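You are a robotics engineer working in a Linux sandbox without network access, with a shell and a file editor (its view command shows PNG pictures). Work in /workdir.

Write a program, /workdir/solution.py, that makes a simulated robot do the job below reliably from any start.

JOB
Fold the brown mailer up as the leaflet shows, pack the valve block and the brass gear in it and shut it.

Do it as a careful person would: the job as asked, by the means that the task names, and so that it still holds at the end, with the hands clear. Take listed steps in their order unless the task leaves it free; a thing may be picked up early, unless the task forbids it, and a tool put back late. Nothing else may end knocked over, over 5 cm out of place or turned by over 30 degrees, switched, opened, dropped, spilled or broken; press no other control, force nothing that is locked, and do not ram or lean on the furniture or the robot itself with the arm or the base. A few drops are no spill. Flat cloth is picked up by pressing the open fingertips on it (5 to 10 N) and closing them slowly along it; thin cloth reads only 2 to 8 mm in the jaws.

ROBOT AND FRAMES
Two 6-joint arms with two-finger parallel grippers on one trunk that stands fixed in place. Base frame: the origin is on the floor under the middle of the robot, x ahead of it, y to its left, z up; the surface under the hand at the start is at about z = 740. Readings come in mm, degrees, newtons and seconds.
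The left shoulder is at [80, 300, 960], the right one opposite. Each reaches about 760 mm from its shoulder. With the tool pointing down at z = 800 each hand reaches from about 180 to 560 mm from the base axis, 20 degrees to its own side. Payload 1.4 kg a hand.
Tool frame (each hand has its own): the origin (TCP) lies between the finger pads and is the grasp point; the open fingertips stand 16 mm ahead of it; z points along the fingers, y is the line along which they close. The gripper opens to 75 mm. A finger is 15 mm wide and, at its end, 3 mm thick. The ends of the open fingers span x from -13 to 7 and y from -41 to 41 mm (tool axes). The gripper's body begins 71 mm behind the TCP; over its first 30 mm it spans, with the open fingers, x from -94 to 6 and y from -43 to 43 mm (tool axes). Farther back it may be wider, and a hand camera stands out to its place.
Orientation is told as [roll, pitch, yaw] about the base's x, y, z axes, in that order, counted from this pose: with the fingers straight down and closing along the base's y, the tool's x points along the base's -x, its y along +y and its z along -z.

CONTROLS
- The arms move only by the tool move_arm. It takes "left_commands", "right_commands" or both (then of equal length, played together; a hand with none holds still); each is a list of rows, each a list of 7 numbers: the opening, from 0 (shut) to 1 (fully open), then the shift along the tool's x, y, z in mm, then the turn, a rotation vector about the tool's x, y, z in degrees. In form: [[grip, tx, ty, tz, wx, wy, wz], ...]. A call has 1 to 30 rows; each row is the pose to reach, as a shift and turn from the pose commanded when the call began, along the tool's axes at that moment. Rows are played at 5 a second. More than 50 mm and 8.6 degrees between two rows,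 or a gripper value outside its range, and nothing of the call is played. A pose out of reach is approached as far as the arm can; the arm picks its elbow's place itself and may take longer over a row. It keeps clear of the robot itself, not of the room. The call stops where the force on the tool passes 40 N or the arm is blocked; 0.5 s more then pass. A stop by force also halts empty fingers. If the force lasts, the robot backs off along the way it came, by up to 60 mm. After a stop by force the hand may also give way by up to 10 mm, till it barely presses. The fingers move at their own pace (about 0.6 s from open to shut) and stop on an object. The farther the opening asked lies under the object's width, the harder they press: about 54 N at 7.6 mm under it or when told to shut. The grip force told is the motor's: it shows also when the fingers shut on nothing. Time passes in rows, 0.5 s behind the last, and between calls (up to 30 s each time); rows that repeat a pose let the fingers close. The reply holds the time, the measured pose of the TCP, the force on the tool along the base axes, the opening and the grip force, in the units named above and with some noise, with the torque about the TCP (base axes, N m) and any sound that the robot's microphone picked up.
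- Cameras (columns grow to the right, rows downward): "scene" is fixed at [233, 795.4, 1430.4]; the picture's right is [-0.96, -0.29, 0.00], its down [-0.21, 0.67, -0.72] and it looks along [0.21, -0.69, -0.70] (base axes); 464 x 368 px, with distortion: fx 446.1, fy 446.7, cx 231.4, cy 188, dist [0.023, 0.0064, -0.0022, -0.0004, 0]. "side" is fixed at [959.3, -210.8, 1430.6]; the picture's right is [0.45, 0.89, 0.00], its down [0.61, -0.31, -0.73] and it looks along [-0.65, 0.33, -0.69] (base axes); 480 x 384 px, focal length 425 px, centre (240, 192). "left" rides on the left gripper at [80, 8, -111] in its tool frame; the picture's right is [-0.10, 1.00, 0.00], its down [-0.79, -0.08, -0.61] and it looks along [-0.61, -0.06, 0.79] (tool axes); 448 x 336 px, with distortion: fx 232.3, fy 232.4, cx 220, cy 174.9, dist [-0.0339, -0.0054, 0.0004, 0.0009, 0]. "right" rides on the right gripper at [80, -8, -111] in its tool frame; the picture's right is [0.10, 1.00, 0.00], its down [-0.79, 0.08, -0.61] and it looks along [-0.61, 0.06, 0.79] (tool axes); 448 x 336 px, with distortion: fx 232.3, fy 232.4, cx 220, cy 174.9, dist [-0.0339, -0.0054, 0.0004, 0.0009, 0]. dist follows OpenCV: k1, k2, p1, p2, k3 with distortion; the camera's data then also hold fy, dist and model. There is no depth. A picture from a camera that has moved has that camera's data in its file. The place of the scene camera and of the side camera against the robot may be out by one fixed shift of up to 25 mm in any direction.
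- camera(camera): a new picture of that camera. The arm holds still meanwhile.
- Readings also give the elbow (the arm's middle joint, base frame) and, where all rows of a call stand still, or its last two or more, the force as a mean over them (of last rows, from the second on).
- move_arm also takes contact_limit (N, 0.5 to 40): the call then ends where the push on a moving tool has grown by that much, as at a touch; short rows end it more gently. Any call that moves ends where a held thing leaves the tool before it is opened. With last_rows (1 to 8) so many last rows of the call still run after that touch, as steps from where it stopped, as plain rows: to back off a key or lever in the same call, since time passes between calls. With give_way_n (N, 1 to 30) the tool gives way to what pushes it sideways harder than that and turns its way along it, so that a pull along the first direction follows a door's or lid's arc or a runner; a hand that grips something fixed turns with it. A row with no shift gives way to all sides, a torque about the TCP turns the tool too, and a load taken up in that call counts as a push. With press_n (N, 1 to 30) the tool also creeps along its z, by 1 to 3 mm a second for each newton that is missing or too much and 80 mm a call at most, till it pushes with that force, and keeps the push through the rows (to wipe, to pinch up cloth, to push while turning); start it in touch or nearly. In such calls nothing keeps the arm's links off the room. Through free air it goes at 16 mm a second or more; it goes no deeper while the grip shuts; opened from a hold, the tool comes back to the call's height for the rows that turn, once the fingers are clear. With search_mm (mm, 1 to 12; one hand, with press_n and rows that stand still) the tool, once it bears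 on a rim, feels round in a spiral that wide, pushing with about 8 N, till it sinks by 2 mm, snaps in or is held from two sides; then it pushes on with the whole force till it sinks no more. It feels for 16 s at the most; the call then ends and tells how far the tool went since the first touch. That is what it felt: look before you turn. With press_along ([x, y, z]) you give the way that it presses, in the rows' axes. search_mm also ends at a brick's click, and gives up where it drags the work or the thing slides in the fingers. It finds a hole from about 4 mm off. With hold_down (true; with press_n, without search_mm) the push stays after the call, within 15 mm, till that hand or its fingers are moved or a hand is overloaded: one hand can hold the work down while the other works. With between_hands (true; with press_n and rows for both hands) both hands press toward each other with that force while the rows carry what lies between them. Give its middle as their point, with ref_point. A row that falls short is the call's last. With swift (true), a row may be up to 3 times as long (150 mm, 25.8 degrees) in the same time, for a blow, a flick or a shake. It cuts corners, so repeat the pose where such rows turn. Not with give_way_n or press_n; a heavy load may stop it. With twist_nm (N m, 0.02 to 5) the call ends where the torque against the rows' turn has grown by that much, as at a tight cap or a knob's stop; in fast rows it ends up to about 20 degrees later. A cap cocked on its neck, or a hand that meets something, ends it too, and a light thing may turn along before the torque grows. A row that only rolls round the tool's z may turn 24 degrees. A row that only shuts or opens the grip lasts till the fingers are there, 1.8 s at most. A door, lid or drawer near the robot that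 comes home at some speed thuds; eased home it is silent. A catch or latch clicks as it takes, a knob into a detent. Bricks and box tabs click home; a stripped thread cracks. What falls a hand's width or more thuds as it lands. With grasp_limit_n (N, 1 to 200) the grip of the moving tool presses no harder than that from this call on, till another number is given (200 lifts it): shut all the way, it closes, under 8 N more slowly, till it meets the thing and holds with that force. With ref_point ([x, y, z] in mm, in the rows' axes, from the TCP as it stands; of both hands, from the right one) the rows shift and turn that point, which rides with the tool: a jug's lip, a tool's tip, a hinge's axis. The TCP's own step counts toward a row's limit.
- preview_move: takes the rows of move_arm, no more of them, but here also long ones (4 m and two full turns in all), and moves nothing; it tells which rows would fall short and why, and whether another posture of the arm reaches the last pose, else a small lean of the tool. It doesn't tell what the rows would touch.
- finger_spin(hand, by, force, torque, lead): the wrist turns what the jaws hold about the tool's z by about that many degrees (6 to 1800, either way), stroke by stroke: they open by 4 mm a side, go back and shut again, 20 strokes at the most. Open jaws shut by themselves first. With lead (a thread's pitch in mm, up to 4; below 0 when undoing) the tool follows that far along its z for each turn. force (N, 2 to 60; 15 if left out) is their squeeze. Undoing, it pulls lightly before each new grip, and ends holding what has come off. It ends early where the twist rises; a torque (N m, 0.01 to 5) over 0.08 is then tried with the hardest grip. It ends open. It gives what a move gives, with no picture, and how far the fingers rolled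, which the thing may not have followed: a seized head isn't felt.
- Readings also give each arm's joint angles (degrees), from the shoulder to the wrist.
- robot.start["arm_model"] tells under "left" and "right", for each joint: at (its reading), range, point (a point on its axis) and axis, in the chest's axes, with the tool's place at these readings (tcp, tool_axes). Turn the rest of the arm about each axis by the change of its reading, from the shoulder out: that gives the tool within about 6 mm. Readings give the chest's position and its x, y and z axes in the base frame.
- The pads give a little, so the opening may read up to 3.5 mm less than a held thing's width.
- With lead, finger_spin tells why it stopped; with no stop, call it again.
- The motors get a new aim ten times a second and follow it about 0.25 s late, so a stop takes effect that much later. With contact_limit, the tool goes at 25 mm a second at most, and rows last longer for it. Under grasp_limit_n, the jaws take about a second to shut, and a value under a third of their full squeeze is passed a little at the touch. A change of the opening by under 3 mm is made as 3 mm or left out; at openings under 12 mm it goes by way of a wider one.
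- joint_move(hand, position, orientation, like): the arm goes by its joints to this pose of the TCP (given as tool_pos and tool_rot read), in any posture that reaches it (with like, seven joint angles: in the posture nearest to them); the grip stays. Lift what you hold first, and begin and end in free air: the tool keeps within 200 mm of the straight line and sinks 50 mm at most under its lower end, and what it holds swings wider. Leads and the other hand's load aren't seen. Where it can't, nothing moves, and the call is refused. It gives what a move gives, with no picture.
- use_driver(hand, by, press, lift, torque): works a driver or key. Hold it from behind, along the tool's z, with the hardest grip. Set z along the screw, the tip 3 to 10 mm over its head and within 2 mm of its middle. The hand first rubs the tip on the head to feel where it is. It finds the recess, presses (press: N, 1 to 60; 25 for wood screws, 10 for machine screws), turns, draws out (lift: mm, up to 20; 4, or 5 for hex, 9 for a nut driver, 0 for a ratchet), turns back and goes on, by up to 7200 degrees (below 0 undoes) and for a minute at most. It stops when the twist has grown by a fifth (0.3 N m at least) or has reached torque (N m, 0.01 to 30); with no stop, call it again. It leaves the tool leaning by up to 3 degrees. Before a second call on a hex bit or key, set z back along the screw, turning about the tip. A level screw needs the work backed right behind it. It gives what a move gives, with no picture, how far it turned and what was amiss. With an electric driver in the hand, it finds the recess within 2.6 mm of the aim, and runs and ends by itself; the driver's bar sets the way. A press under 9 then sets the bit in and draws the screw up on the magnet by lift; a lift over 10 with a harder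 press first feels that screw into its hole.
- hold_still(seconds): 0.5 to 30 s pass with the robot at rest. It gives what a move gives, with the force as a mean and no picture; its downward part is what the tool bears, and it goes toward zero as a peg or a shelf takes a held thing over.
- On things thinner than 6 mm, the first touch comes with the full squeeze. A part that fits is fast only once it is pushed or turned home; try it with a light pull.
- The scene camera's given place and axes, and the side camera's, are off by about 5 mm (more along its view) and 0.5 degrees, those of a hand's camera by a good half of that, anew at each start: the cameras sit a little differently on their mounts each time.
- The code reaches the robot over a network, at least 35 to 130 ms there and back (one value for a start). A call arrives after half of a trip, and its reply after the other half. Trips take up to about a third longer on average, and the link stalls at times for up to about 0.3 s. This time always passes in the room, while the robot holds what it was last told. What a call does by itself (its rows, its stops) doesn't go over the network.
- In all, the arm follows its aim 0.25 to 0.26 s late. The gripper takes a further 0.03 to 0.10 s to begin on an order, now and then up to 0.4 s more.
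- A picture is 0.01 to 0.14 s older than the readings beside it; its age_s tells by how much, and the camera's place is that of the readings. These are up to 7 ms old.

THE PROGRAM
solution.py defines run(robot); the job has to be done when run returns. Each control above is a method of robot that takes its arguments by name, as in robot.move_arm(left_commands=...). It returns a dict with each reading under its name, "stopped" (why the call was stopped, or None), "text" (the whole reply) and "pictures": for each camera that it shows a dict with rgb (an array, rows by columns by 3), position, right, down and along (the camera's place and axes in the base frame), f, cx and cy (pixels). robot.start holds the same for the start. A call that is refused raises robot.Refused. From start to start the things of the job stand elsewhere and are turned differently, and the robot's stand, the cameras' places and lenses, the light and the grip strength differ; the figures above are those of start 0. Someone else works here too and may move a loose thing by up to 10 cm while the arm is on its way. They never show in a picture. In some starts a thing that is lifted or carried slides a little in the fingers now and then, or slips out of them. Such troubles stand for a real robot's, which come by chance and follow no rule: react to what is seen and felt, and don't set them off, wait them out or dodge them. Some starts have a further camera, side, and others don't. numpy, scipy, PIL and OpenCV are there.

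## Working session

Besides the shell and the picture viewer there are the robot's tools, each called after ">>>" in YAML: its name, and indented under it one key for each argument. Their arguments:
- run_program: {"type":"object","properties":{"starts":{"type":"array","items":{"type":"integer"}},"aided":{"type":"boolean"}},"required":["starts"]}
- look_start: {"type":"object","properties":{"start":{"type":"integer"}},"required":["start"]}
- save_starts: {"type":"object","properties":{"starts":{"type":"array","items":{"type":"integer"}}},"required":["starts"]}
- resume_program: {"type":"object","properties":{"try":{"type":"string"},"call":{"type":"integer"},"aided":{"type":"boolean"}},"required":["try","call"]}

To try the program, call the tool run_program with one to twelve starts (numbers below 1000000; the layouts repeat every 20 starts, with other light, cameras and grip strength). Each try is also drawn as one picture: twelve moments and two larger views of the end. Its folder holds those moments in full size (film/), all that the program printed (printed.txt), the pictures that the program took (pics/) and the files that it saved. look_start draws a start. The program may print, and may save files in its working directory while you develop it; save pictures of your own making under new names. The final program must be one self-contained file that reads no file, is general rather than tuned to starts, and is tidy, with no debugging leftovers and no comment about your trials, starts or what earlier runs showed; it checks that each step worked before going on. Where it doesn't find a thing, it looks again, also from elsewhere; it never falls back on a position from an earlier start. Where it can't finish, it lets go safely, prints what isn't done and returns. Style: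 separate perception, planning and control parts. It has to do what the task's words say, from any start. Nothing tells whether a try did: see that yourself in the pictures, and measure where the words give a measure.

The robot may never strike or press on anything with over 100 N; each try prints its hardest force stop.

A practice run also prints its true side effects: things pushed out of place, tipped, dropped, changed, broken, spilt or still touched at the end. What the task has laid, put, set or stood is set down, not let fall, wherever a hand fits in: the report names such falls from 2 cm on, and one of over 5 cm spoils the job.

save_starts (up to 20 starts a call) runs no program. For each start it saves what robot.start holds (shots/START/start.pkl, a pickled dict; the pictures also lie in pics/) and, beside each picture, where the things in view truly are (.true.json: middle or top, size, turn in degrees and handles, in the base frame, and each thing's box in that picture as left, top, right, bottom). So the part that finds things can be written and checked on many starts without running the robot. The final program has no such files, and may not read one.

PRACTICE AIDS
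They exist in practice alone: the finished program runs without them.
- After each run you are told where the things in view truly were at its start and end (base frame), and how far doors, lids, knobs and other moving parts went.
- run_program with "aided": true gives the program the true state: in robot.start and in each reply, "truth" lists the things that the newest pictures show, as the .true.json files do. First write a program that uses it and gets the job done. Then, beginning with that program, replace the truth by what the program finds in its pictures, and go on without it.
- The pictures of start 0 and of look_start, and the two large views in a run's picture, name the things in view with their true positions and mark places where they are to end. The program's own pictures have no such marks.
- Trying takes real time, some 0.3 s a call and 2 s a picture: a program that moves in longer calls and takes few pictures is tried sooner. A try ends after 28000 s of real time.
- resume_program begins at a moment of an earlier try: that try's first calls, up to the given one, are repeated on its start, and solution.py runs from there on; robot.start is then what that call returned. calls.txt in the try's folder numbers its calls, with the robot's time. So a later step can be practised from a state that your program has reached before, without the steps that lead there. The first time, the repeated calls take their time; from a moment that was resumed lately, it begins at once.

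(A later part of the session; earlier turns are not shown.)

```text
truly, at the end (base frame, mm): brown mailer middle [363.0, -3.0, 741.0], turned -88.0 degrees; valve block middle [363.0, 33.0, 751.0], turned 2.0 degrees; brass gear middle [366.0, -36.0, 751.0], turned 161.0 degrees; brown mailer right wall top middle [366.0, -98.0, 805.0], turned to 90.4 degrees (shut 90.0, open 0.0); brown mailer left wall top middle [360.0, 92.0, 805.0], turned to 89.9 degrees (shut 90.0, open 0.0); brown mailer right front ear middle [334.0, -99.0, 772.0], turned to 89.5 degrees (shut 90.0, open 0.0); brown mailer right outer wall middle [366.0, -102.0, 773.0], turned to 89.6 degrees (shut 90.0, open 0.0); brown mailer left outer wall middle [360.0, 95.0, 773.0], turned to 89.6 degrees (shut 90.0, open 0.0); brown mailer left front ear middle [328.0, 91.0, 772.0], turned to 89.5 degrees (shut 90.0, open 0.0); brown mailer right inner wall middle [366.0, -95.0, 773.0], turned to 88.9 degrees (shut 90.0, open 0.0); brown mailer left inner wall middle [360.0, 88.0, 774.0], turned to 89.4 degrees (shut 90.0, open 0.0); brown mailer left lid wing middle [361.0, 83.0, 779.0], turned to 91.4 degrees (shut 90.0, open 0.0); brown mailer left back ear middle [391.0, 93.0, 771.0], turned to 89.5 degrees (shut 90.0, open 0.0); brown mailer lid middle [363.0, -3.0, 802.0], turned to 91.1 degrees (shut 90.0, open 0.0); brown mailer front wall middle [306.0, -5.0, 773.0], turned to 89.2 degrees (shut 90.0, open 0.0); brown mailer tuck flap middle [309.0, -5.0, 772.0], turned to 88.5 degrees (shut 90.0, open 0.0)
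truly, parts that move: brown mailer right outer wall turns from 90 (shut) to 0 (open) degrees: -0 at the start, -0.1 to 90.4 on the way, 89.6 at the end; brown mailer right wall top turns from 90 (shut) to 0 (open) degrees: 0 at the start, 0 to 92.4 on the way, 90.4 at the end; brown mailer right inner wall turns from 90 (shut) to 0 (open) degrees: 0 at the start, 0 to 107.6 on the way, 88.9 at the end; brown mailer right front ear turns from 90 (shut) to 0 (open) degrees: -0 at the start, -68.8 to 172 on the way, 89.5 at the end; brown mailer right back ear turns from 90 (shut) to 0 (open) degrees: 0 at the start, -0.8 to 170.8 on the way, 89.5 at the end; brown mailer front wall turns from 90 (shut) to 0 (open) degrees: 0 at the start, 0 to 158.5 on the way, 89.2 at the end; brown mailer back wall turns from 90 (shut) to 0 (open) degrees: -0 at the start, -0 to 91.4 on the way, 91.2 at the end; brown mailer right lid wing turns from 90 (shut) to 0 (open) degrees: 0 at the start, 0 to 168.4 on the way, 91.2 at the end

start 191: the program ran to its end; ended at 1161 s after 520 calls; force stops 0; side effects: none; picture: runs/159_start191/film.png
truly, at the start (base frame, mm): brown mailer middle [317.0, 17.0, 741.0], turned -108.0 degrees; valve block middle [514.0, 364.0, 748.0], turned 73.0 degrees; brown mailer inside top [321.0, 16.0, 743.0], turned -108.0 degrees; brass gear middle [395.0, -353.0, 748.0], turned 103.0 degrees; brown mailer right back ear middle [363.0, -123.0, 741.0], turned to 0.0 degrees (shut 90.0, open 0.0); brown mailer right lid wing middle [450.0, -141.0, 741.0], turned to 0.0 degrees (shut 90.0, open 0.0); brown mailer right wall top middle [267.0, -140.0, 741.0], turned to 0.0 degrees (shut 90.0, open 0.0); brown mailer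 right outer wall middle [278.0, -107.0, 741.0], turned to -0.0 degrees (shut 90.0, open 0.0); brown mailer right inner wall middle [257.0, -172.0, 741.0], turned to 0.0 degrees (shut 90.0, open 0.0); brown mailer back wall middle [401.0, -10.0, 741.0], turned to -0.0 degrees (shut 90.0, open 0.0); brown mailer lid middle [483.0, -36.0, 741.0], turned to -0.0 degrees (shut 90.0, open 0.0); brown mailer right front ear middle [198.0, -71.0, 741.0], turned to -0.0 degrees (shut 90.0, open 0.0); brown mailer tuck flap middle [562.0, -61.0, 741.0], turned to -0.0 degrees (shut 90.0, open 0.0); brown mailer front wall middle [234.0, 44.0, 741.0], turned to 0.0 degrees (shut 90.0, open 0.0); brown mailer left back ear middle [436.0, 105.0, 741.0], turned to 0.0 degrees (shut 90.0, open 0.0); brown mailer left lid wing middle [517.0, 69.0, 741.0], turned to 0.0 degrees (shut 90.0, open 0.0)
truly, at the end (base frame, mm): brown mailer middle [370.0, -1.0, 741.0], turned -86.0 degrees; brown mailer inside top [374.0, -1.0, 743.0], turned -86.0 degrees; brass gear middle [369.0, -33.0, 751.0], turned 78.0 degrees; brown mailer left wall top middle [363.0, 94.0, 805.0], turned to 89.6 degrees (shut 90.0, open 0.0); brown mailer right wall top middle [378.0, -96.0, 804.0], turned to 91.4 degrees (shut 90.0, open 0.0); brown mailer right front ear middle [346.0, -98.0, 772.0], turned to 89.5 degrees (shut 90.0, open 0.0); brown mailer left outer wall middle [363.0, 97.0, 773.0], turned to 89.6 degrees (shut 90.0, open 0.0); brown mailer left front ear middle [331.0, 91.0, 772.0], turned to 89.5 degrees (shut 90.0, open 0.0); brown mailer right outer wall middle [378.0, -99.0, 773.0], turned to 89.6 degrees (shut 90.0, open 0.0); brown mailer left inner wall middle [363.0, 90.0,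 774.0], turned to 89.8 degrees (shut 90.0, open 0.0); brown mailer left lid wing middle [364.0, 86.0, 779.0], turned to 89.1 degrees (shut 90.0, open 0.0); brown mailer right inner wall middle [377.0, -92.0, 773.0], turned to 87.9 degrees (shut 90.0, open 0.0); brown mailer right lid wing middle [378.0, -88.0, 779.0], turned to 90.2 degrees (shut 90.0, open 0.0); brown mailer left back ear middle [394.0, 96.0, 771.0], turned to 89.5 degrees (shut 90.0, open 0.0); brown mailer right back ear middle [408.0, -94.0, 771.0], turned to 89.5 degrees (shut 90.0, open 0.0); brown mailer lid middle [371.0, -1.0, 802.0], turned to 91.1 degrees (shut 90.0, open 0.0)
truly, parts that move: brown mailer right back ear turns from 90 (shut) to 0 (open) degrees: 0 at the start, -1 to 170.3 on the way, 89.5 at the end; brown mailer right lid wing turns from 90 (shut) to 0 (open) degrees: 0 at the start, 0 to 170.4 on the way, 90.2 at the end; brown mailer right wall top turns from 90 (shut) to 0 (open) degrees: 0 at the start, 0 to 96.9 on the way, 91.4 at the end; brown mailer right outer wall turns from 90 (shut) to 0 (open) degrees: -0 at the start, -0.1 to 90.4 on the way, 89.6 at the end; brown mailer right inner wall turns from 90 (shut) to 0 (open) degrees: 0 at the start, 0 to 107.8 on the way, 87.9 at the end; brown mailer back wall turns from 90 (shut) to 0 (open) degrees: -0 at the start, -0 to 91.2 on the way, 91.2 at the end; brown mailer lid turns from 90 (shut) to 0 (open) degrees: -0 at the start, -1.5 to 91.2 on the way, 91.1 at the end; brown mailer right front ear turns from 90 (shut) to 0 (open) degrees: -0 at the start, -67.9 to 172 on the way, 89.5 at the end

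start 192: the program ran to its end; ended at 1200 s after 555 calls; force stops 1, the hardest at 40 N; side effects: none; picture: runs/159_start192/film.png
truly, at the start (base frame, mm): brown mailer middle [424.0, 66.0, 741.0], turned -86.0 degrees; valve block middle [588.0, 263.0, 748.0], turned 150.0 degrees; brown mailer inside top [428.0, 67.0, 743.0], turned -86.0 degrees; brass gear middle [579.0, -185.0, 748.0], turned -55.0 degrees; brown mailer left inner wall middle [411.0, 265.0, 741.0], turned to 0.0 degrees (shut 90.0, open 0.0); brown mailer left wall top middle [414.0, 231.0, 741.0], turned to 0.0 degrees (shut 90.0, open 0.0); brown mailer left front ear middle [330.0, 180.0, 741.0], turned to -0.0 degrees (shut 90.0, open 0.0); brown mailer right inner wall middle [438.0, -132.0, 741.0], turned to 0.0 degrees (shut 90.0, open 0.0); brown mailer left outer wall middle [416.0, 196.0, 741.0], turned to -0.0 degrees (shut 90.0, open 0.0)
truly, at the end (base frame, mm): brown mailer middle [369.0, -3.0, 741.0], turned -84.0 degrees; valve block middle [365.0, 35.0, 751.0], turned -173.0 degrees; brown mailer inside top [372.0, -3.0, 743.0], turned -84.0 degrees; brass gear middle [369.0, -34.0, 751.0], turned -77.0 degrees; brown mailer left wall top middle [358.0, 92.0, 805.0], turned to 90.2 degrees (shut 90.0, open 0.0); brown mailer right wall top middle [379.0, -98.0, 804.0], turned to 90.9 degrees (shut 90.0, open 0.0); brown mailer right front ear middle [348.0, -101.0, 772.0], turned to 89.5 degrees (shut 90.0, open 0.0); brown mailer left outer wall middle [357.0, 95.0, 773.0], turned to 89.6 degrees (shut 90.0, open 0.0); brown mailer right outer wall middle [380.0, -101.0, 773.0], turned to 89.6 degrees (shut 90.0, open 0.0); brown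 mailer left front ear middle [326.0, 88.0, 772.0], turned to 89.5 degrees (shut 90.0, open 0.0); brown mailer right lid wing middle [379.0, -90.0, 779.0], turned to 89.1 degrees (shut 90.0, open 0.0); brown mailer right inner wall middle [379.0, -94.0, 773.0], turned to 88.4 degrees (shut 90.0, open 0.0); brown mailer left inner wall middle [358.0, 88.0, 773.0], turned to 89.1 degrees (shut 90.0, open 0.0); brown mailer left lid wing middle [360.0, 83.0, 779.0], turned to 91.0 degrees (shut 90.0, open 0.0); brown mailer left back ear middle [388.0, 95.0, 771.0], turned to 89.5 degrees (shut 90.0, open 0.0); brown mailer right back ear middle [410.0, -94.0, 771.0], turned to 89.5 degrees (shut 90.0, open 0.0)
truly, parts that move: brown mailer left inner wall turns from 90 (shut) to 0 (open) degrees: 0 at the start, 0 to 107.2 on the way, 89.1 at the end; brown mailer left wall top turns from 90 (shut) to 0 (open) degrees: 0 at the start, 0 to 97.4 on the way, 90.2 at the end; brown mailer left front ear turns from 90 (shut) to 0 (open) degrees: -0 at the start, -68.7 to 172 on the way, 89.5 at the end; brown mailer right inner wall turns from 90 (shut) to 0 (open) degrees: 0 at the start, 0 to 107.2 on the way, 88.4 at the end; brown mailer left outer wall turns from 90 (shut) to 0 (open) degrees: -0 at the start, -0 to 90.4 on the way, 89.6 at the end; brown mailer left back ear turns from 90 (shut) to 0 (open) degrees: 0 at the start, 0 to 158.7 on the way, 89.5 at the end; brown mailer right wall top turns from 90 (shut) to 0 (open) degrees: 0 at the start, 0 to 95.7 on the way, 90.9 at the end; brown mailer front wall turns from 90 (shut) to 0 (open) degrees: 0 at the start, 0 to 158.4 on the way, 89.2 at the end
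folding the right front ear in: stopped in row 6 (right hand): the force on the tool passed its limit at 40 N (the readings are from after the stop); the commanded pose is now the measured one

start 196: the program ran to its end; ended at 1153 s after 521 calls; force stops 0; side effects: none; picture: runs/159_start196/film.png
truly, at the start (base frame, mm): brown mailer middle [248.0, -48.0, 741.0], turned -125.0 degrees; valve block middle [316.0, 233.0, 748.0], turned 52.0 degrees; brown mailer inside top [251.0, -50.0, 743.0], turned -125.0 degrees; brass gear middle [354.0, -356.0, 748.0], turned -133.0 degrees; brown mailer left wall top middle [344.0, 86.0, 741.0], turned to 0.0 degrees (shut 90.0, open 0.0); brown mailer left outer wall middle [323.0, 58.0, 741.0], turned to -0.0 degrees (shut 90.0, open 0.0); brown mailer right lid wing middle [326.0, -239.0, 741.0], turned to 0.0 degrees (shut 90.0, open 0.0); brown mailer left inner wall middle [363.0, 114.0, 741.0], turned to 0.0 degrees (shut 90.0, open 0.0); brown mailer left front ear middle [247.0, 100.0, 741.0], turned to -0.0 degrees (shut 90.0, open 0.0); brown mailer right back ear middle [249.0, -196.0, 741.0], turned to 0.0 degrees (shut 90.0, open 0.0); brown mailer lid middle [390.0, -149.0, 741.0], turned to -0.0 degrees (shut 90.0, open 0.0); brown mailer left back ear middle [388.0, -1.0, 741.0], turned to 0.0 degrees (shut 90.0, open 0.0); brown mailer back wall middle [320.0, -99.0, 741.0], turned to -0.0 degrees (shut 90.0, open 0.0); brown mailer tuck flap middle [457.0, -197.0, 741.0], turned to -0.0 degrees (shut 90.0, open 0.0); brown mailer right outer wall middle [172.0, -154.0, 741.0], turned to -0.0 degrees (shut 90.0, open 0.0); brown mailer front wall middle [176.0, 3.0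, 741.0], turned to 0.0 degrees (shut 90.0, open 0.0)
truly, at the end (base frame, mm): brown mailer middle [373.0, -5.0, 741.0], turned -90.0 degrees; valve block middle [375.0, 31.0, 751.0], turned -1.0 degrees; brown mailer inside top [377.0, -5.0, 743.0], turned -90.0 degrees; brass gear middle [371.0, -37.0, 751.0], turned 167.0 degrees; brown mailer right wall top middle [374.0, -100.0, 804.0], turned to 91.4 degrees (shut 90.0, open 0.0); brown mailer left wall top middle [373.0, 91.0, 804.0], turned to 90.4 degrees (shut 90.0, open 0.0); brown mailer left front ear middle [341.0, 90.0, 772.0], turned to 89.5 degrees (shut 90.0, open 0.0); brown mailer right outer wall middle [374.0, -103.0, 773.0], turned to 89.6 degrees (shut 90.0, open 0.0); brown mailer left outer wall middle [373.0, 94.0, 773.0], turned to 89.6 degrees (shut 90.0, open 0.0); brown mailer right inner wall middle [374.0, -96.0, 773.0], turned to 88.0 degrees (shut 90.0, open 0.0); brown mailer right lid wing middle [375.0, -92.0, 779.0], turned to 89.7 degrees (shut 90.0, open 0.0); brown mailer left inner wall middle [373.0, 87.0, 773.0], turned to 88.9 degrees (shut 90.0, open 0.0); brown mailer left lid wing middle [374.0, 83.0, 779.0], turned to 89.5 degrees (shut 90.0, open 0.0); brown mailer right back ear middle [405.0, -99.0, 771.0], turned to 89.5 degrees (shut 90.0, open 0.0); brown mailer left back ear middle [404.0, 91.0, 771.0], turned to 89.5 degrees (shut 90.0, open 0.0); brown mailer lid middle [374.0, -5.0, 802.0], turned to 91.2 degrees (shut 90.0, open 0.0)
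truly, parts that move: brown mailer left wall top turns from 90 (shut) to 0 (open) degrees: 0 at the start, 0 to 97.9 on the way, 90.4 at the end; brown mailer left outer wall turns from 90 (shut) to 0 (open) degrees: -0 at the start, -0 to 90.4 on the way, 89.6 at the end; brown mailer right lid wing turns from 90 (shut) to 0 (open) degrees: 0 at the start, 0 to 171.6 on the way, 89.7 at the end; brown mailer left inner wall turns from 90 (shut) to 0 (open) degrees: 0 at the start, 0 to 107.3 on the way, 88.9 at the end; brown mailer left front ear turns from 90 (shut) to 0 (open) degrees: -0 at the start, -70.5 to 172 on the way, 89.5 at the end; brown mailer right back ear turns from 90 (shut) to 0 (open) degrees: 0 at the start, -0.9 to 167.9 on the way, 89.5 at the end; brown mailer lid turns from 90 (shut) to 0 (open) degrees: -0 at the start, -1.5 to 91.2 on the way, 91.2 at the end; brown mailer left back ear turns from 90 (shut) to 0 (open) degrees: 0 at the start, 0 to 159.6 on the way, 89.5 at the end

start 199: the program ran to its end; ended at 1171 s after 547 calls; force stops 0; side effects: none; picture: runs/159_start199/film.png
truly, at the start (base frame, mm): brown mailer middle [403.0, 180.0, 741.0], turned -122.0 degrees; valve block middle [593.0, 418.0, 748.0], turned -155.0 degrees; brown mailer inside top [407.0, 178.0, 743.0], turned -122.0 degrees; brass gear middle [548.0, -106.0, 748.0], turned -42.0 degrees; brown mailer front wall middle [329.0, 227.0, 741.0], turned to 0.0 degrees (shut 90.0, open 0.0); brown mailer left front ear middle [393.0, 328.0, 741.0], turned to -0.0 degrees (shut 90.0, open 0.0); brown mailer right front ear middle [266.0, 124.0, 741.0], turned to -0.0 degrees (shut 90.0, open 0.0); brown mailer left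 outer wall middle [472.0, 291.0, 741.0], turned to -0.0 degrees (shut 90.0, open 0.0); brown mailer left wall top middle [490.0, 321.0, 741.0], turned to 0.0 degrees (shut 90.0, open 0.0); brown mailer right outer wall middle [335.0, 70.0, 741.0], turned to -0.0 degrees (shut 90.0, open 0.0); brown mailer left inner wall middle [508.0, 350.0, 741.0], turned to 0.0 degrees (shut 90.0, open 0.0); brown mailer right wall top middle [316.0, 40.0, 741.0], turned to 0.0 degrees (shut 90.0, open 0.0); brown mailer back wall middle [478.0, 134.0, 741.0], turned to -0.0 degrees (shut 90.0, open 0.0); brown mailer left back ear middle [540.0, 237.0, 741.0], turned to 0.0 degrees (shut 90.0, open 0.0); brown mailer right inner wall middle [298.0, 11.0, 741.0], turned to 0.0 degrees (shut 90.0, open 0.0); brown mailer right back ear middle [414.0, 33.0, 741.0], turned to 0.0 degrees (shut 90.0, open 0.0)
truly, at the end (base frame, mm): brown mailer middle [368.0, -5.0, 741.0], turned -87.0 degrees; valve block middle [363.0, 30.0, 751.0], turned -177.0 degrees; brass gear middle [368.0, -37.0, 751.0], turned -70.0 degrees; brown mailer right wall top middle [373.0, -100.0, 804.0], turned to 91.3 degrees (shut 90.0, open 0.0); brown mailer left wall top middle [362.0, 90.0, 805.0], turned to 90.4 degrees (shut 90.0, open 0.0); brown mailer right front ear middle [341.0, -102.0, 772.0], turned to 89.5 degrees (shut 90.0, open 0.0); brown mailer right outer wall middle [374.0, -104.0, 773.0], turned to 89.6 degrees (shut 90.0, open 0.0); brown mailer left outer wall middle [362.0, 93.0, 773.0], turned to 89.6 degrees (shut 90.0, open 0.0); brown mailer right inner wall middle [373.0, -96.0, 773.0], turned to 88.0 degrees (shut 90.0, open 0.0); brown mailer left front ear middle [331.0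, 88.0, 772.0], turned to 89.5 degrees (shut 90.0, open 0.0); brown mailer left inner wall middle [363.0, 86.0, 773.0], turned to 89.0 degrees (shut 90.0, open 0.0); brown mailer left lid wing middle [364.0, 81.0, 779.0], turned to 91.0 degrees (shut 90.0, open 0.0); brown mailer left back ear middle [393.0, 92.0, 771.0], turned to 89.5 degrees (shut 90.0, open 0.0); brown mailer lid middle [368.0, -5.0, 802.0], turned to 91.1 degrees (shut 90.0, open 0.0); brown mailer front wall middle [311.0, -8.0, 773.0], turned to 89.2 degrees (shut 90.0, open 0.0); brown mailer tuck flap middle [314.0, -8.0, 772.0], turned to 88.5 degrees (shut 90.0, open 0.0)
truly, parts that move: brown mailer front wall turns from 90 (shut) to 0 (open) degrees: 0 at the start, 0 to 157.7 on the way, 89.2 at the end; brown mailer left front ear turns from 90 (shut) to 0 (open) degrees: -0 at the start, -66.2 to 172 on the way, 89.5 at the end; brown mailer right front ear turns from 90 (shut) to 0 (open) degrees: -0 at the start, -66.2 to 172 on the way, 89.5 at the end; brown mailer left outer wall turns from 90 (shut) to 0 (open) degrees: -0 at the start, -5.5 to 90.4 on the way, 89.6 at the end; brown mailer left wall top turns from 90 (shut) to 0 (open) degrees: 0 at the start, 0 to 98.5 on the way, 90.4 at the end; brown mailer right outer wall turns from 90 (shut) to 0 (open) degrees: -0 at the start, -0 to 90.4 on the way, 89.6 at the end; brown mailer left inner wall turns from 90 (shut) to 0 (open) degrees: 0 at the start, 0 to 103.3 on the way, 89 at the end; brown mailer right wall top turns from 90 (shut) to 0 (open) degrees: 0 at the start, 0 to 98.7 on the way, 91.3 at the end
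packing the brass gear: the brass gear has been moved
packing the valve block: stopped in row 5 (left hand): the held thing left the tool; the commanded pose is now the measured one

start 184: the program ran to its end; ended at 1221 s after 561 calls; force stops 0; side effects: none; picture: runs/159_start184/film.png
truly, at the start (base frame, mm): brown mailer middle [257.0, 134.0, 741.0], turned -85.0 degrees; valve block middle [409.0, 345.0, 748.0], turned -142.0 degrees; brown mailer inside top [261.0, 134.0, 743.0], turned -85.0 degrees; brass gear middle [310.0, -195.0, 748.0], turned 54.0 degrees; brown mailer right wall top middle [271.0, -30.0, 741.0], turned to 0.0 degrees (shut 90.0, open 0.0); brown mailer right inner wall middle [274.0, -64.0, 741.0], turned to 0.0 degrees (shut 90.0, open 0.0); brown mailer right outer wall middle [268.0, 4.0, 741.0], turned to -0.0 degrees (shut 90.0, open 0.0); brown mailer left outer wall middle [246.0, 263.0, 741.0], turned to -0.0 degrees (shut 90.0, open 0.0); brown mailer left wall top middle [243.0, 298.0, 741.0], turned to 0.0 degrees (shut 90.0, open 0.0); brown mailer left back ear middle [333.0, 261.0, 741.0], turned to 0.0 degrees (shut 90.0, open 0.0); brown mailer left inner wall middle [240.0, 332.0, 741.0], turned to 0.0 degrees (shut 90.0, open 0.0); brown mailer right back ear middle [354.0, 22.0, 741.0], turned to 0.0 degrees (shut 90.0, open 0.0); brown mailer right front ear middle [181.0, 7.0, 741.0], turned to -0.0 degrees (shut 90.0, open 0.0); brown mailer left front ear middle [161.0, 246.0, 741.0], turned to -0.0 degrees (shut 90.0, open 0.0); brown mailer left lid wing middle [422.0, 259.0, 741.0], turned to 0.0 degrees (shut 90.0, open 0.0); brown mailer back wall middle [345.0, 141.0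, 741.0], turned to -0.0 degrees (shut 90.0, open 0.0)
truly, at the end (base frame, mm): brown mailer middle [356.0, -6.0, 741.0], turned -86.0 degrees; valve block middle [354.0, 28.0, 751.0], turned -177.0 degrees; brown mailer inside top [360.0, -6.0, 743.0], turned -86.0 degrees; brass gear middle [357.0, -39.0, 751.0], turned -17.0 degrees; brown mailer right wall top middle [362.0, -101.0, 804.0], turned to 91.2 degrees (shut 90.0, open 0.0); brown mailer left wall top middle [350.0, 89.0, 805.0], turned to 89.8 degrees (shut 90.0, open 0.0); brown mailer right front ear middle [331.0, -103.0, 772.0], turned to 89.5 degrees (shut 90.0, open 0.0); brown mailer right outer wall middle [363.0, -105.0, 773.0], turned to 89.6 degrees (shut 90.0, open 0.0); brown mailer right lid wing middle [363.0, -94.0, 779.0], turned to 89.0 degrees (shut 90.0, open 0.0); brown mailer right inner wall middle [362.0, -98.0, 773.0], turned to 88.2 degrees (shut 90.0, open 0.0); brown mailer left outer wall middle [350.0, 92.0, 773.0], turned to 89.6 degrees (shut 90.0, open 0.0); brown mailer left front ear middle [318.0, 86.0, 772.0], turned to 89.5 degrees (shut 90.0, open 0.0); brown mailer right back ear middle [393.0, -99.0, 771.0], turned to 89.5 degrees (shut 90.0, open 0.0); brown mailer left inner wall middle [350.0, 85.0, 774.0], turned to 89.6 degrees (shut 90.0, open 0.0); brown mailer left lid wing middle [351.0, 80.0, 779.0], turned to 89.7 degrees (shut 90.0, open 0.0); brown mailer left back ear middle [381.0, 90.0, 771.0], turned to 89.5 degrees (shut 90.0, open 0.0)
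truly, parts that move: brown mailer right wall top turns from 90 (shut) to 0 (open) degrees: 0 at the start, -0.4 to 96.7 on the way, 91.2 at the end; brown mailer right inner wall turns from 90 (shut) to 0 (open) degrees: 0 at the start, -0.3 to 107.8 on the way, 88.2 at the end; brown mailer right outer wall turns from 90 (shut) to 0 (open) degrees: -0 at the start, -0 to 90.4 on the way, 89.6 at the end; brown mailer left outer wall turns from 90 (shut) to 0 (open) degrees: -0 at the start, -0 to 90.3 on the way, 89.6 at the end; brown mailer left wall top turns from 90 (shut) to 0 (open) degrees: 0 at the start, -0.1 to 98.5 on the way, 89.8 at the end; brown mailer left back ear turns from 90 (shut) to 0 (open) degrees: 0 at the start, 0 to 159.8 on the way, 89.5 at the end; brown mailer left inner wall turns from 90 (shut) to 0 (open) degrees: 0 at the start, 0 to 107.6 on the way, 89.6 at the end; brown mailer right back ear turns from 90 (shut) to 0 (open) degrees: 0 at the start, -0.8 to 169.5 on the way, 89.5 at the end

start 195: the program ran to its end; ended at 1205 s after 582 calls; force stops 0; side effects: none; picture: runs/159_start195/film.png
truly, at the start (base frame, mm): brown mailer middle [385.0, 164.0, 741.0], turned -119.0 degrees; valve block middle [617.0, 371.0, 748.0], turned -82.0 degrees; brown mailer inside top [389.0, 162.0, 743.0], turned -119.0 degrees; brass gear middle [583.0, -223.0, 748.0], turned -127.0 degrees; brown mailer left front ear middle [367.0, 311.0, 741.0], turned to -0.0 degrees (shut 90.0, open 0.0); brown mailer left inner wall middle [481.0, 339.0, 741.0], turned to 0.0 degrees (shut 90.0, open 0.0); brown mailer left wall top middle [465.0, 309.0, 741.0], turned to 0.0 degrees (shut 90.0, open 0.0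); brown mailer left outer wall middle [448.0, 278.0, 741.0], turned to -0.0 degrees (shut 90.0, open 0.0)
truly, at the end (base frame, mm): brown mailer middle [376.0, -2.0, 741.0], turned -89.0 degrees; valve block middle [377.0, 33.0, 751.0], turned 1.0 degrees; brown mailer inside top [380.0, -2.0, 743.0], turned -89.0 degrees; brass gear middle [374.0, -36.0, 751.0], turned -155.0 degrees; brown mailer right wall top middle [378.0, -98.0, 804.0], turned to 91.1 degrees (shut 90.0, open 0.0); brown mailer left wall top middle [374.0, 93.0, 805.0], turned to 90.0 degrees (shut 90.0, open 0.0); brown mailer right front ear middle [346.0, -98.0, 772.0], turned to 89.5 degrees (shut 90.0, open 0.0); brown mailer right outer wall middle [378.0, -101.0, 773.0], turned to 89.6 degrees (shut 90.0, open 0.0); brown mailer left front ear middle [342.0, 92.0, 772.0], turned to 89.5 degrees (shut 90.0, open 0.0); brown mailer left outer wall middle [374.0, 96.0, 773.0], turned to 89.6 degrees (shut 90.0, open 0.0); brown mailer right inner wall middle [378.0, -94.0, 773.0], turned to 88.3 degrees (shut 90.0, open 0.0); brown mailer right lid wing middle [379.0, -89.0, 779.0], turned to 91.9 degrees (shut 90.0, open 0.0); brown mailer left lid wing middle [375.0, 85.0, 779.0], turned to 89.0 degrees (shut 90.0, open 0.0); brown mailer left inner wall middle [374.0, 89.0, 774.0], turned to 89.4 degrees (shut 90.0, open 0.0); brown mailer right back ear middle [409.0, -97.0, 771.0], turned to 89.5 degrees (shut 90.0, open 0.0); brown mailer left back ear middle [405.0, 93.0, 771.0], turned to 89.5 degrees (shut 90.0, open 0.0)
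truly, parts that move: brown mailer left front ear turns from 90 (shut) to 0 (open) degrees: -0 at the start, -70 to 172 on the way, 89.5 at the end; brown mailer left inner wall turns from 90 (shut) to 0 (open) degrees: 0 at the start, 0 to 107.2 on the way, 89.4 at the end; brown mailer left wall top turns from 90 (shut) to 0 (open) degrees: 0 at the start, 0 to 94 on the way, 90 at the end; brown mailer left outer wall turns from 90 (shut) to 0 (open) degrees: -0 at the start, -0 to 90.4 on the way, 89.6 at the end; brown mailer front wall turns from 90 (shut) to 0 (open) degrees: 0 at the start, 0 to 158.8 on the way, 89.2 at the end; brown mailer right front ear turns from 90 (shut) to 0 (open) degrees: -0 at the start, -70 to 172 on the way, 89.5 at the end; brown mailer left back ear turns from 90 (shut) to 0 (open) degrees: 0 at the start, 0 to 157.3 on the way, 89.5 at the end; brown mailer back wall turns from 90 (shut) to 0 (open) degrees: -0 at the start, -0 to 91.4 on the way, 91.2 at the end
packing the brass gear: the brass gear has been moved
```

```bash
cd /workdir && cmp solution.py dev/solution_159.py && echo same && wc solution.py && cat dev/ends.py && python3 dev/ends.py 159
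```

```text
same
  2237  12377 106040 solution.py
import sys,glob,json,os,cv2,numpy as np
sys.path.insert(0,'dev'); from mont import mont
run=sys.argv[1]; ins,ends=[],[]
for d in sorted(glob.glob(f'runs/{run}_start*')):
    fs=sorted(glob.glob(d+'/pics/*.png'),key=lambda f:int(os.path.basename(f).split('_')[0]))
    J=[json.load(open(f[:-4]+'.json')) for f in fs]
    peek=[f for f,j in zip(fs[30:],J[30:]) if abs(j['position'][1])<130 and j['position'][2]<990]
    for L,f in ((ins,peek[-1]),(ends,fs[-2])):
        im=cv2.imread(f); cv2.putText(im,d[-3:],(3,22),0,.8,(0,255,255),2); L.append(im[:250])
mont(ins,'dev/ins.png',4,0.72); mont(ends,'dev/ends.png',4,0.72)
```

View /workdir/dev/ins.png

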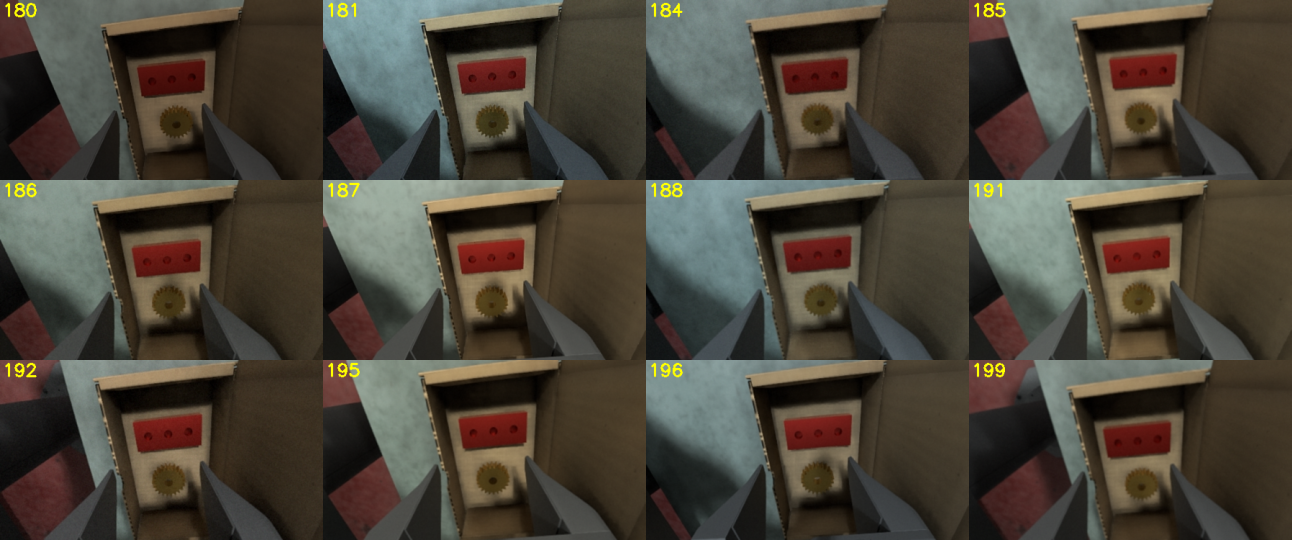

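View /workdir/dev/ends.png

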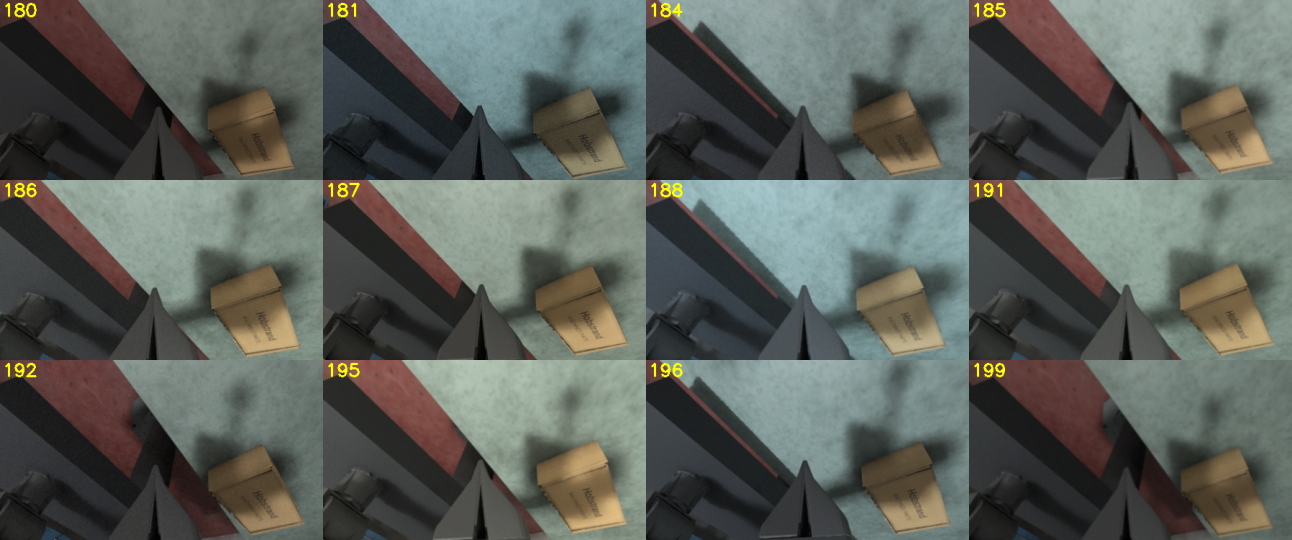

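```bash
cd /workdir && for d in runs/159_start*; do echo "== $d: $(ls $d | tr '\n' ' ')"; cat $d/printed.txt | cut -c1-200 | tail -8; done; grep -nE "open\(|imwrite|np\.load|pickle|truth|DEBUG" solution.py | head
```

```text
== runs/159_start180: calls.txt film film.png pics printed.txt solution.py 
== runs/159_start181: calls.txt film film.png pics printed.txt solution.py 
packing the brass gear: the brass gear has been moved
== runs/159_start184: calls.txt film film.png pics printed.txt solution.py 
== runs/159_start185: calls.txt film film.png pics printed.txt solution.py 
packing the brass gear: the brass gear has been moved
== runs/159_start186: calls.txt film film.png pics printed.txt solution.py 
packing the valve block: stopped in row 6 (left hand): the held thing left the tool; the commanded pose is now the measured one
== runs/159_start187: calls.txt film film.png pics printed.txt solution.py 
== runs/159_start188: calls.txt film film.png pics printed.txt solution.py 
== runs/159_start191: calls.txt film film.png pics printed.txt solution.py 
== runs/159_start192: calls.txt film film.png pics printed.txt solution.py 
folding the right front ear in: stopped in row 6 (right hand): the force on the tool passed its limit at 40 N (the readings are from after the stop); the commanded pose is now the measured one
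== runs/159_start195: calls.txt film film.png pics printed.txt solution.py 
packing the brass gear: the brass gear has been moved
== runs/159_start196: calls.txt film film.png pics printed.txt solution.py 
== runs/159_start199: calls.txt film film.png pics printed.txt solution.py 
packing the brass gear: the brass gear has been moved
packing the valve block: stopped in row 5 (left hand): the held thing left the tool; the commanded pose is now the measured one
```

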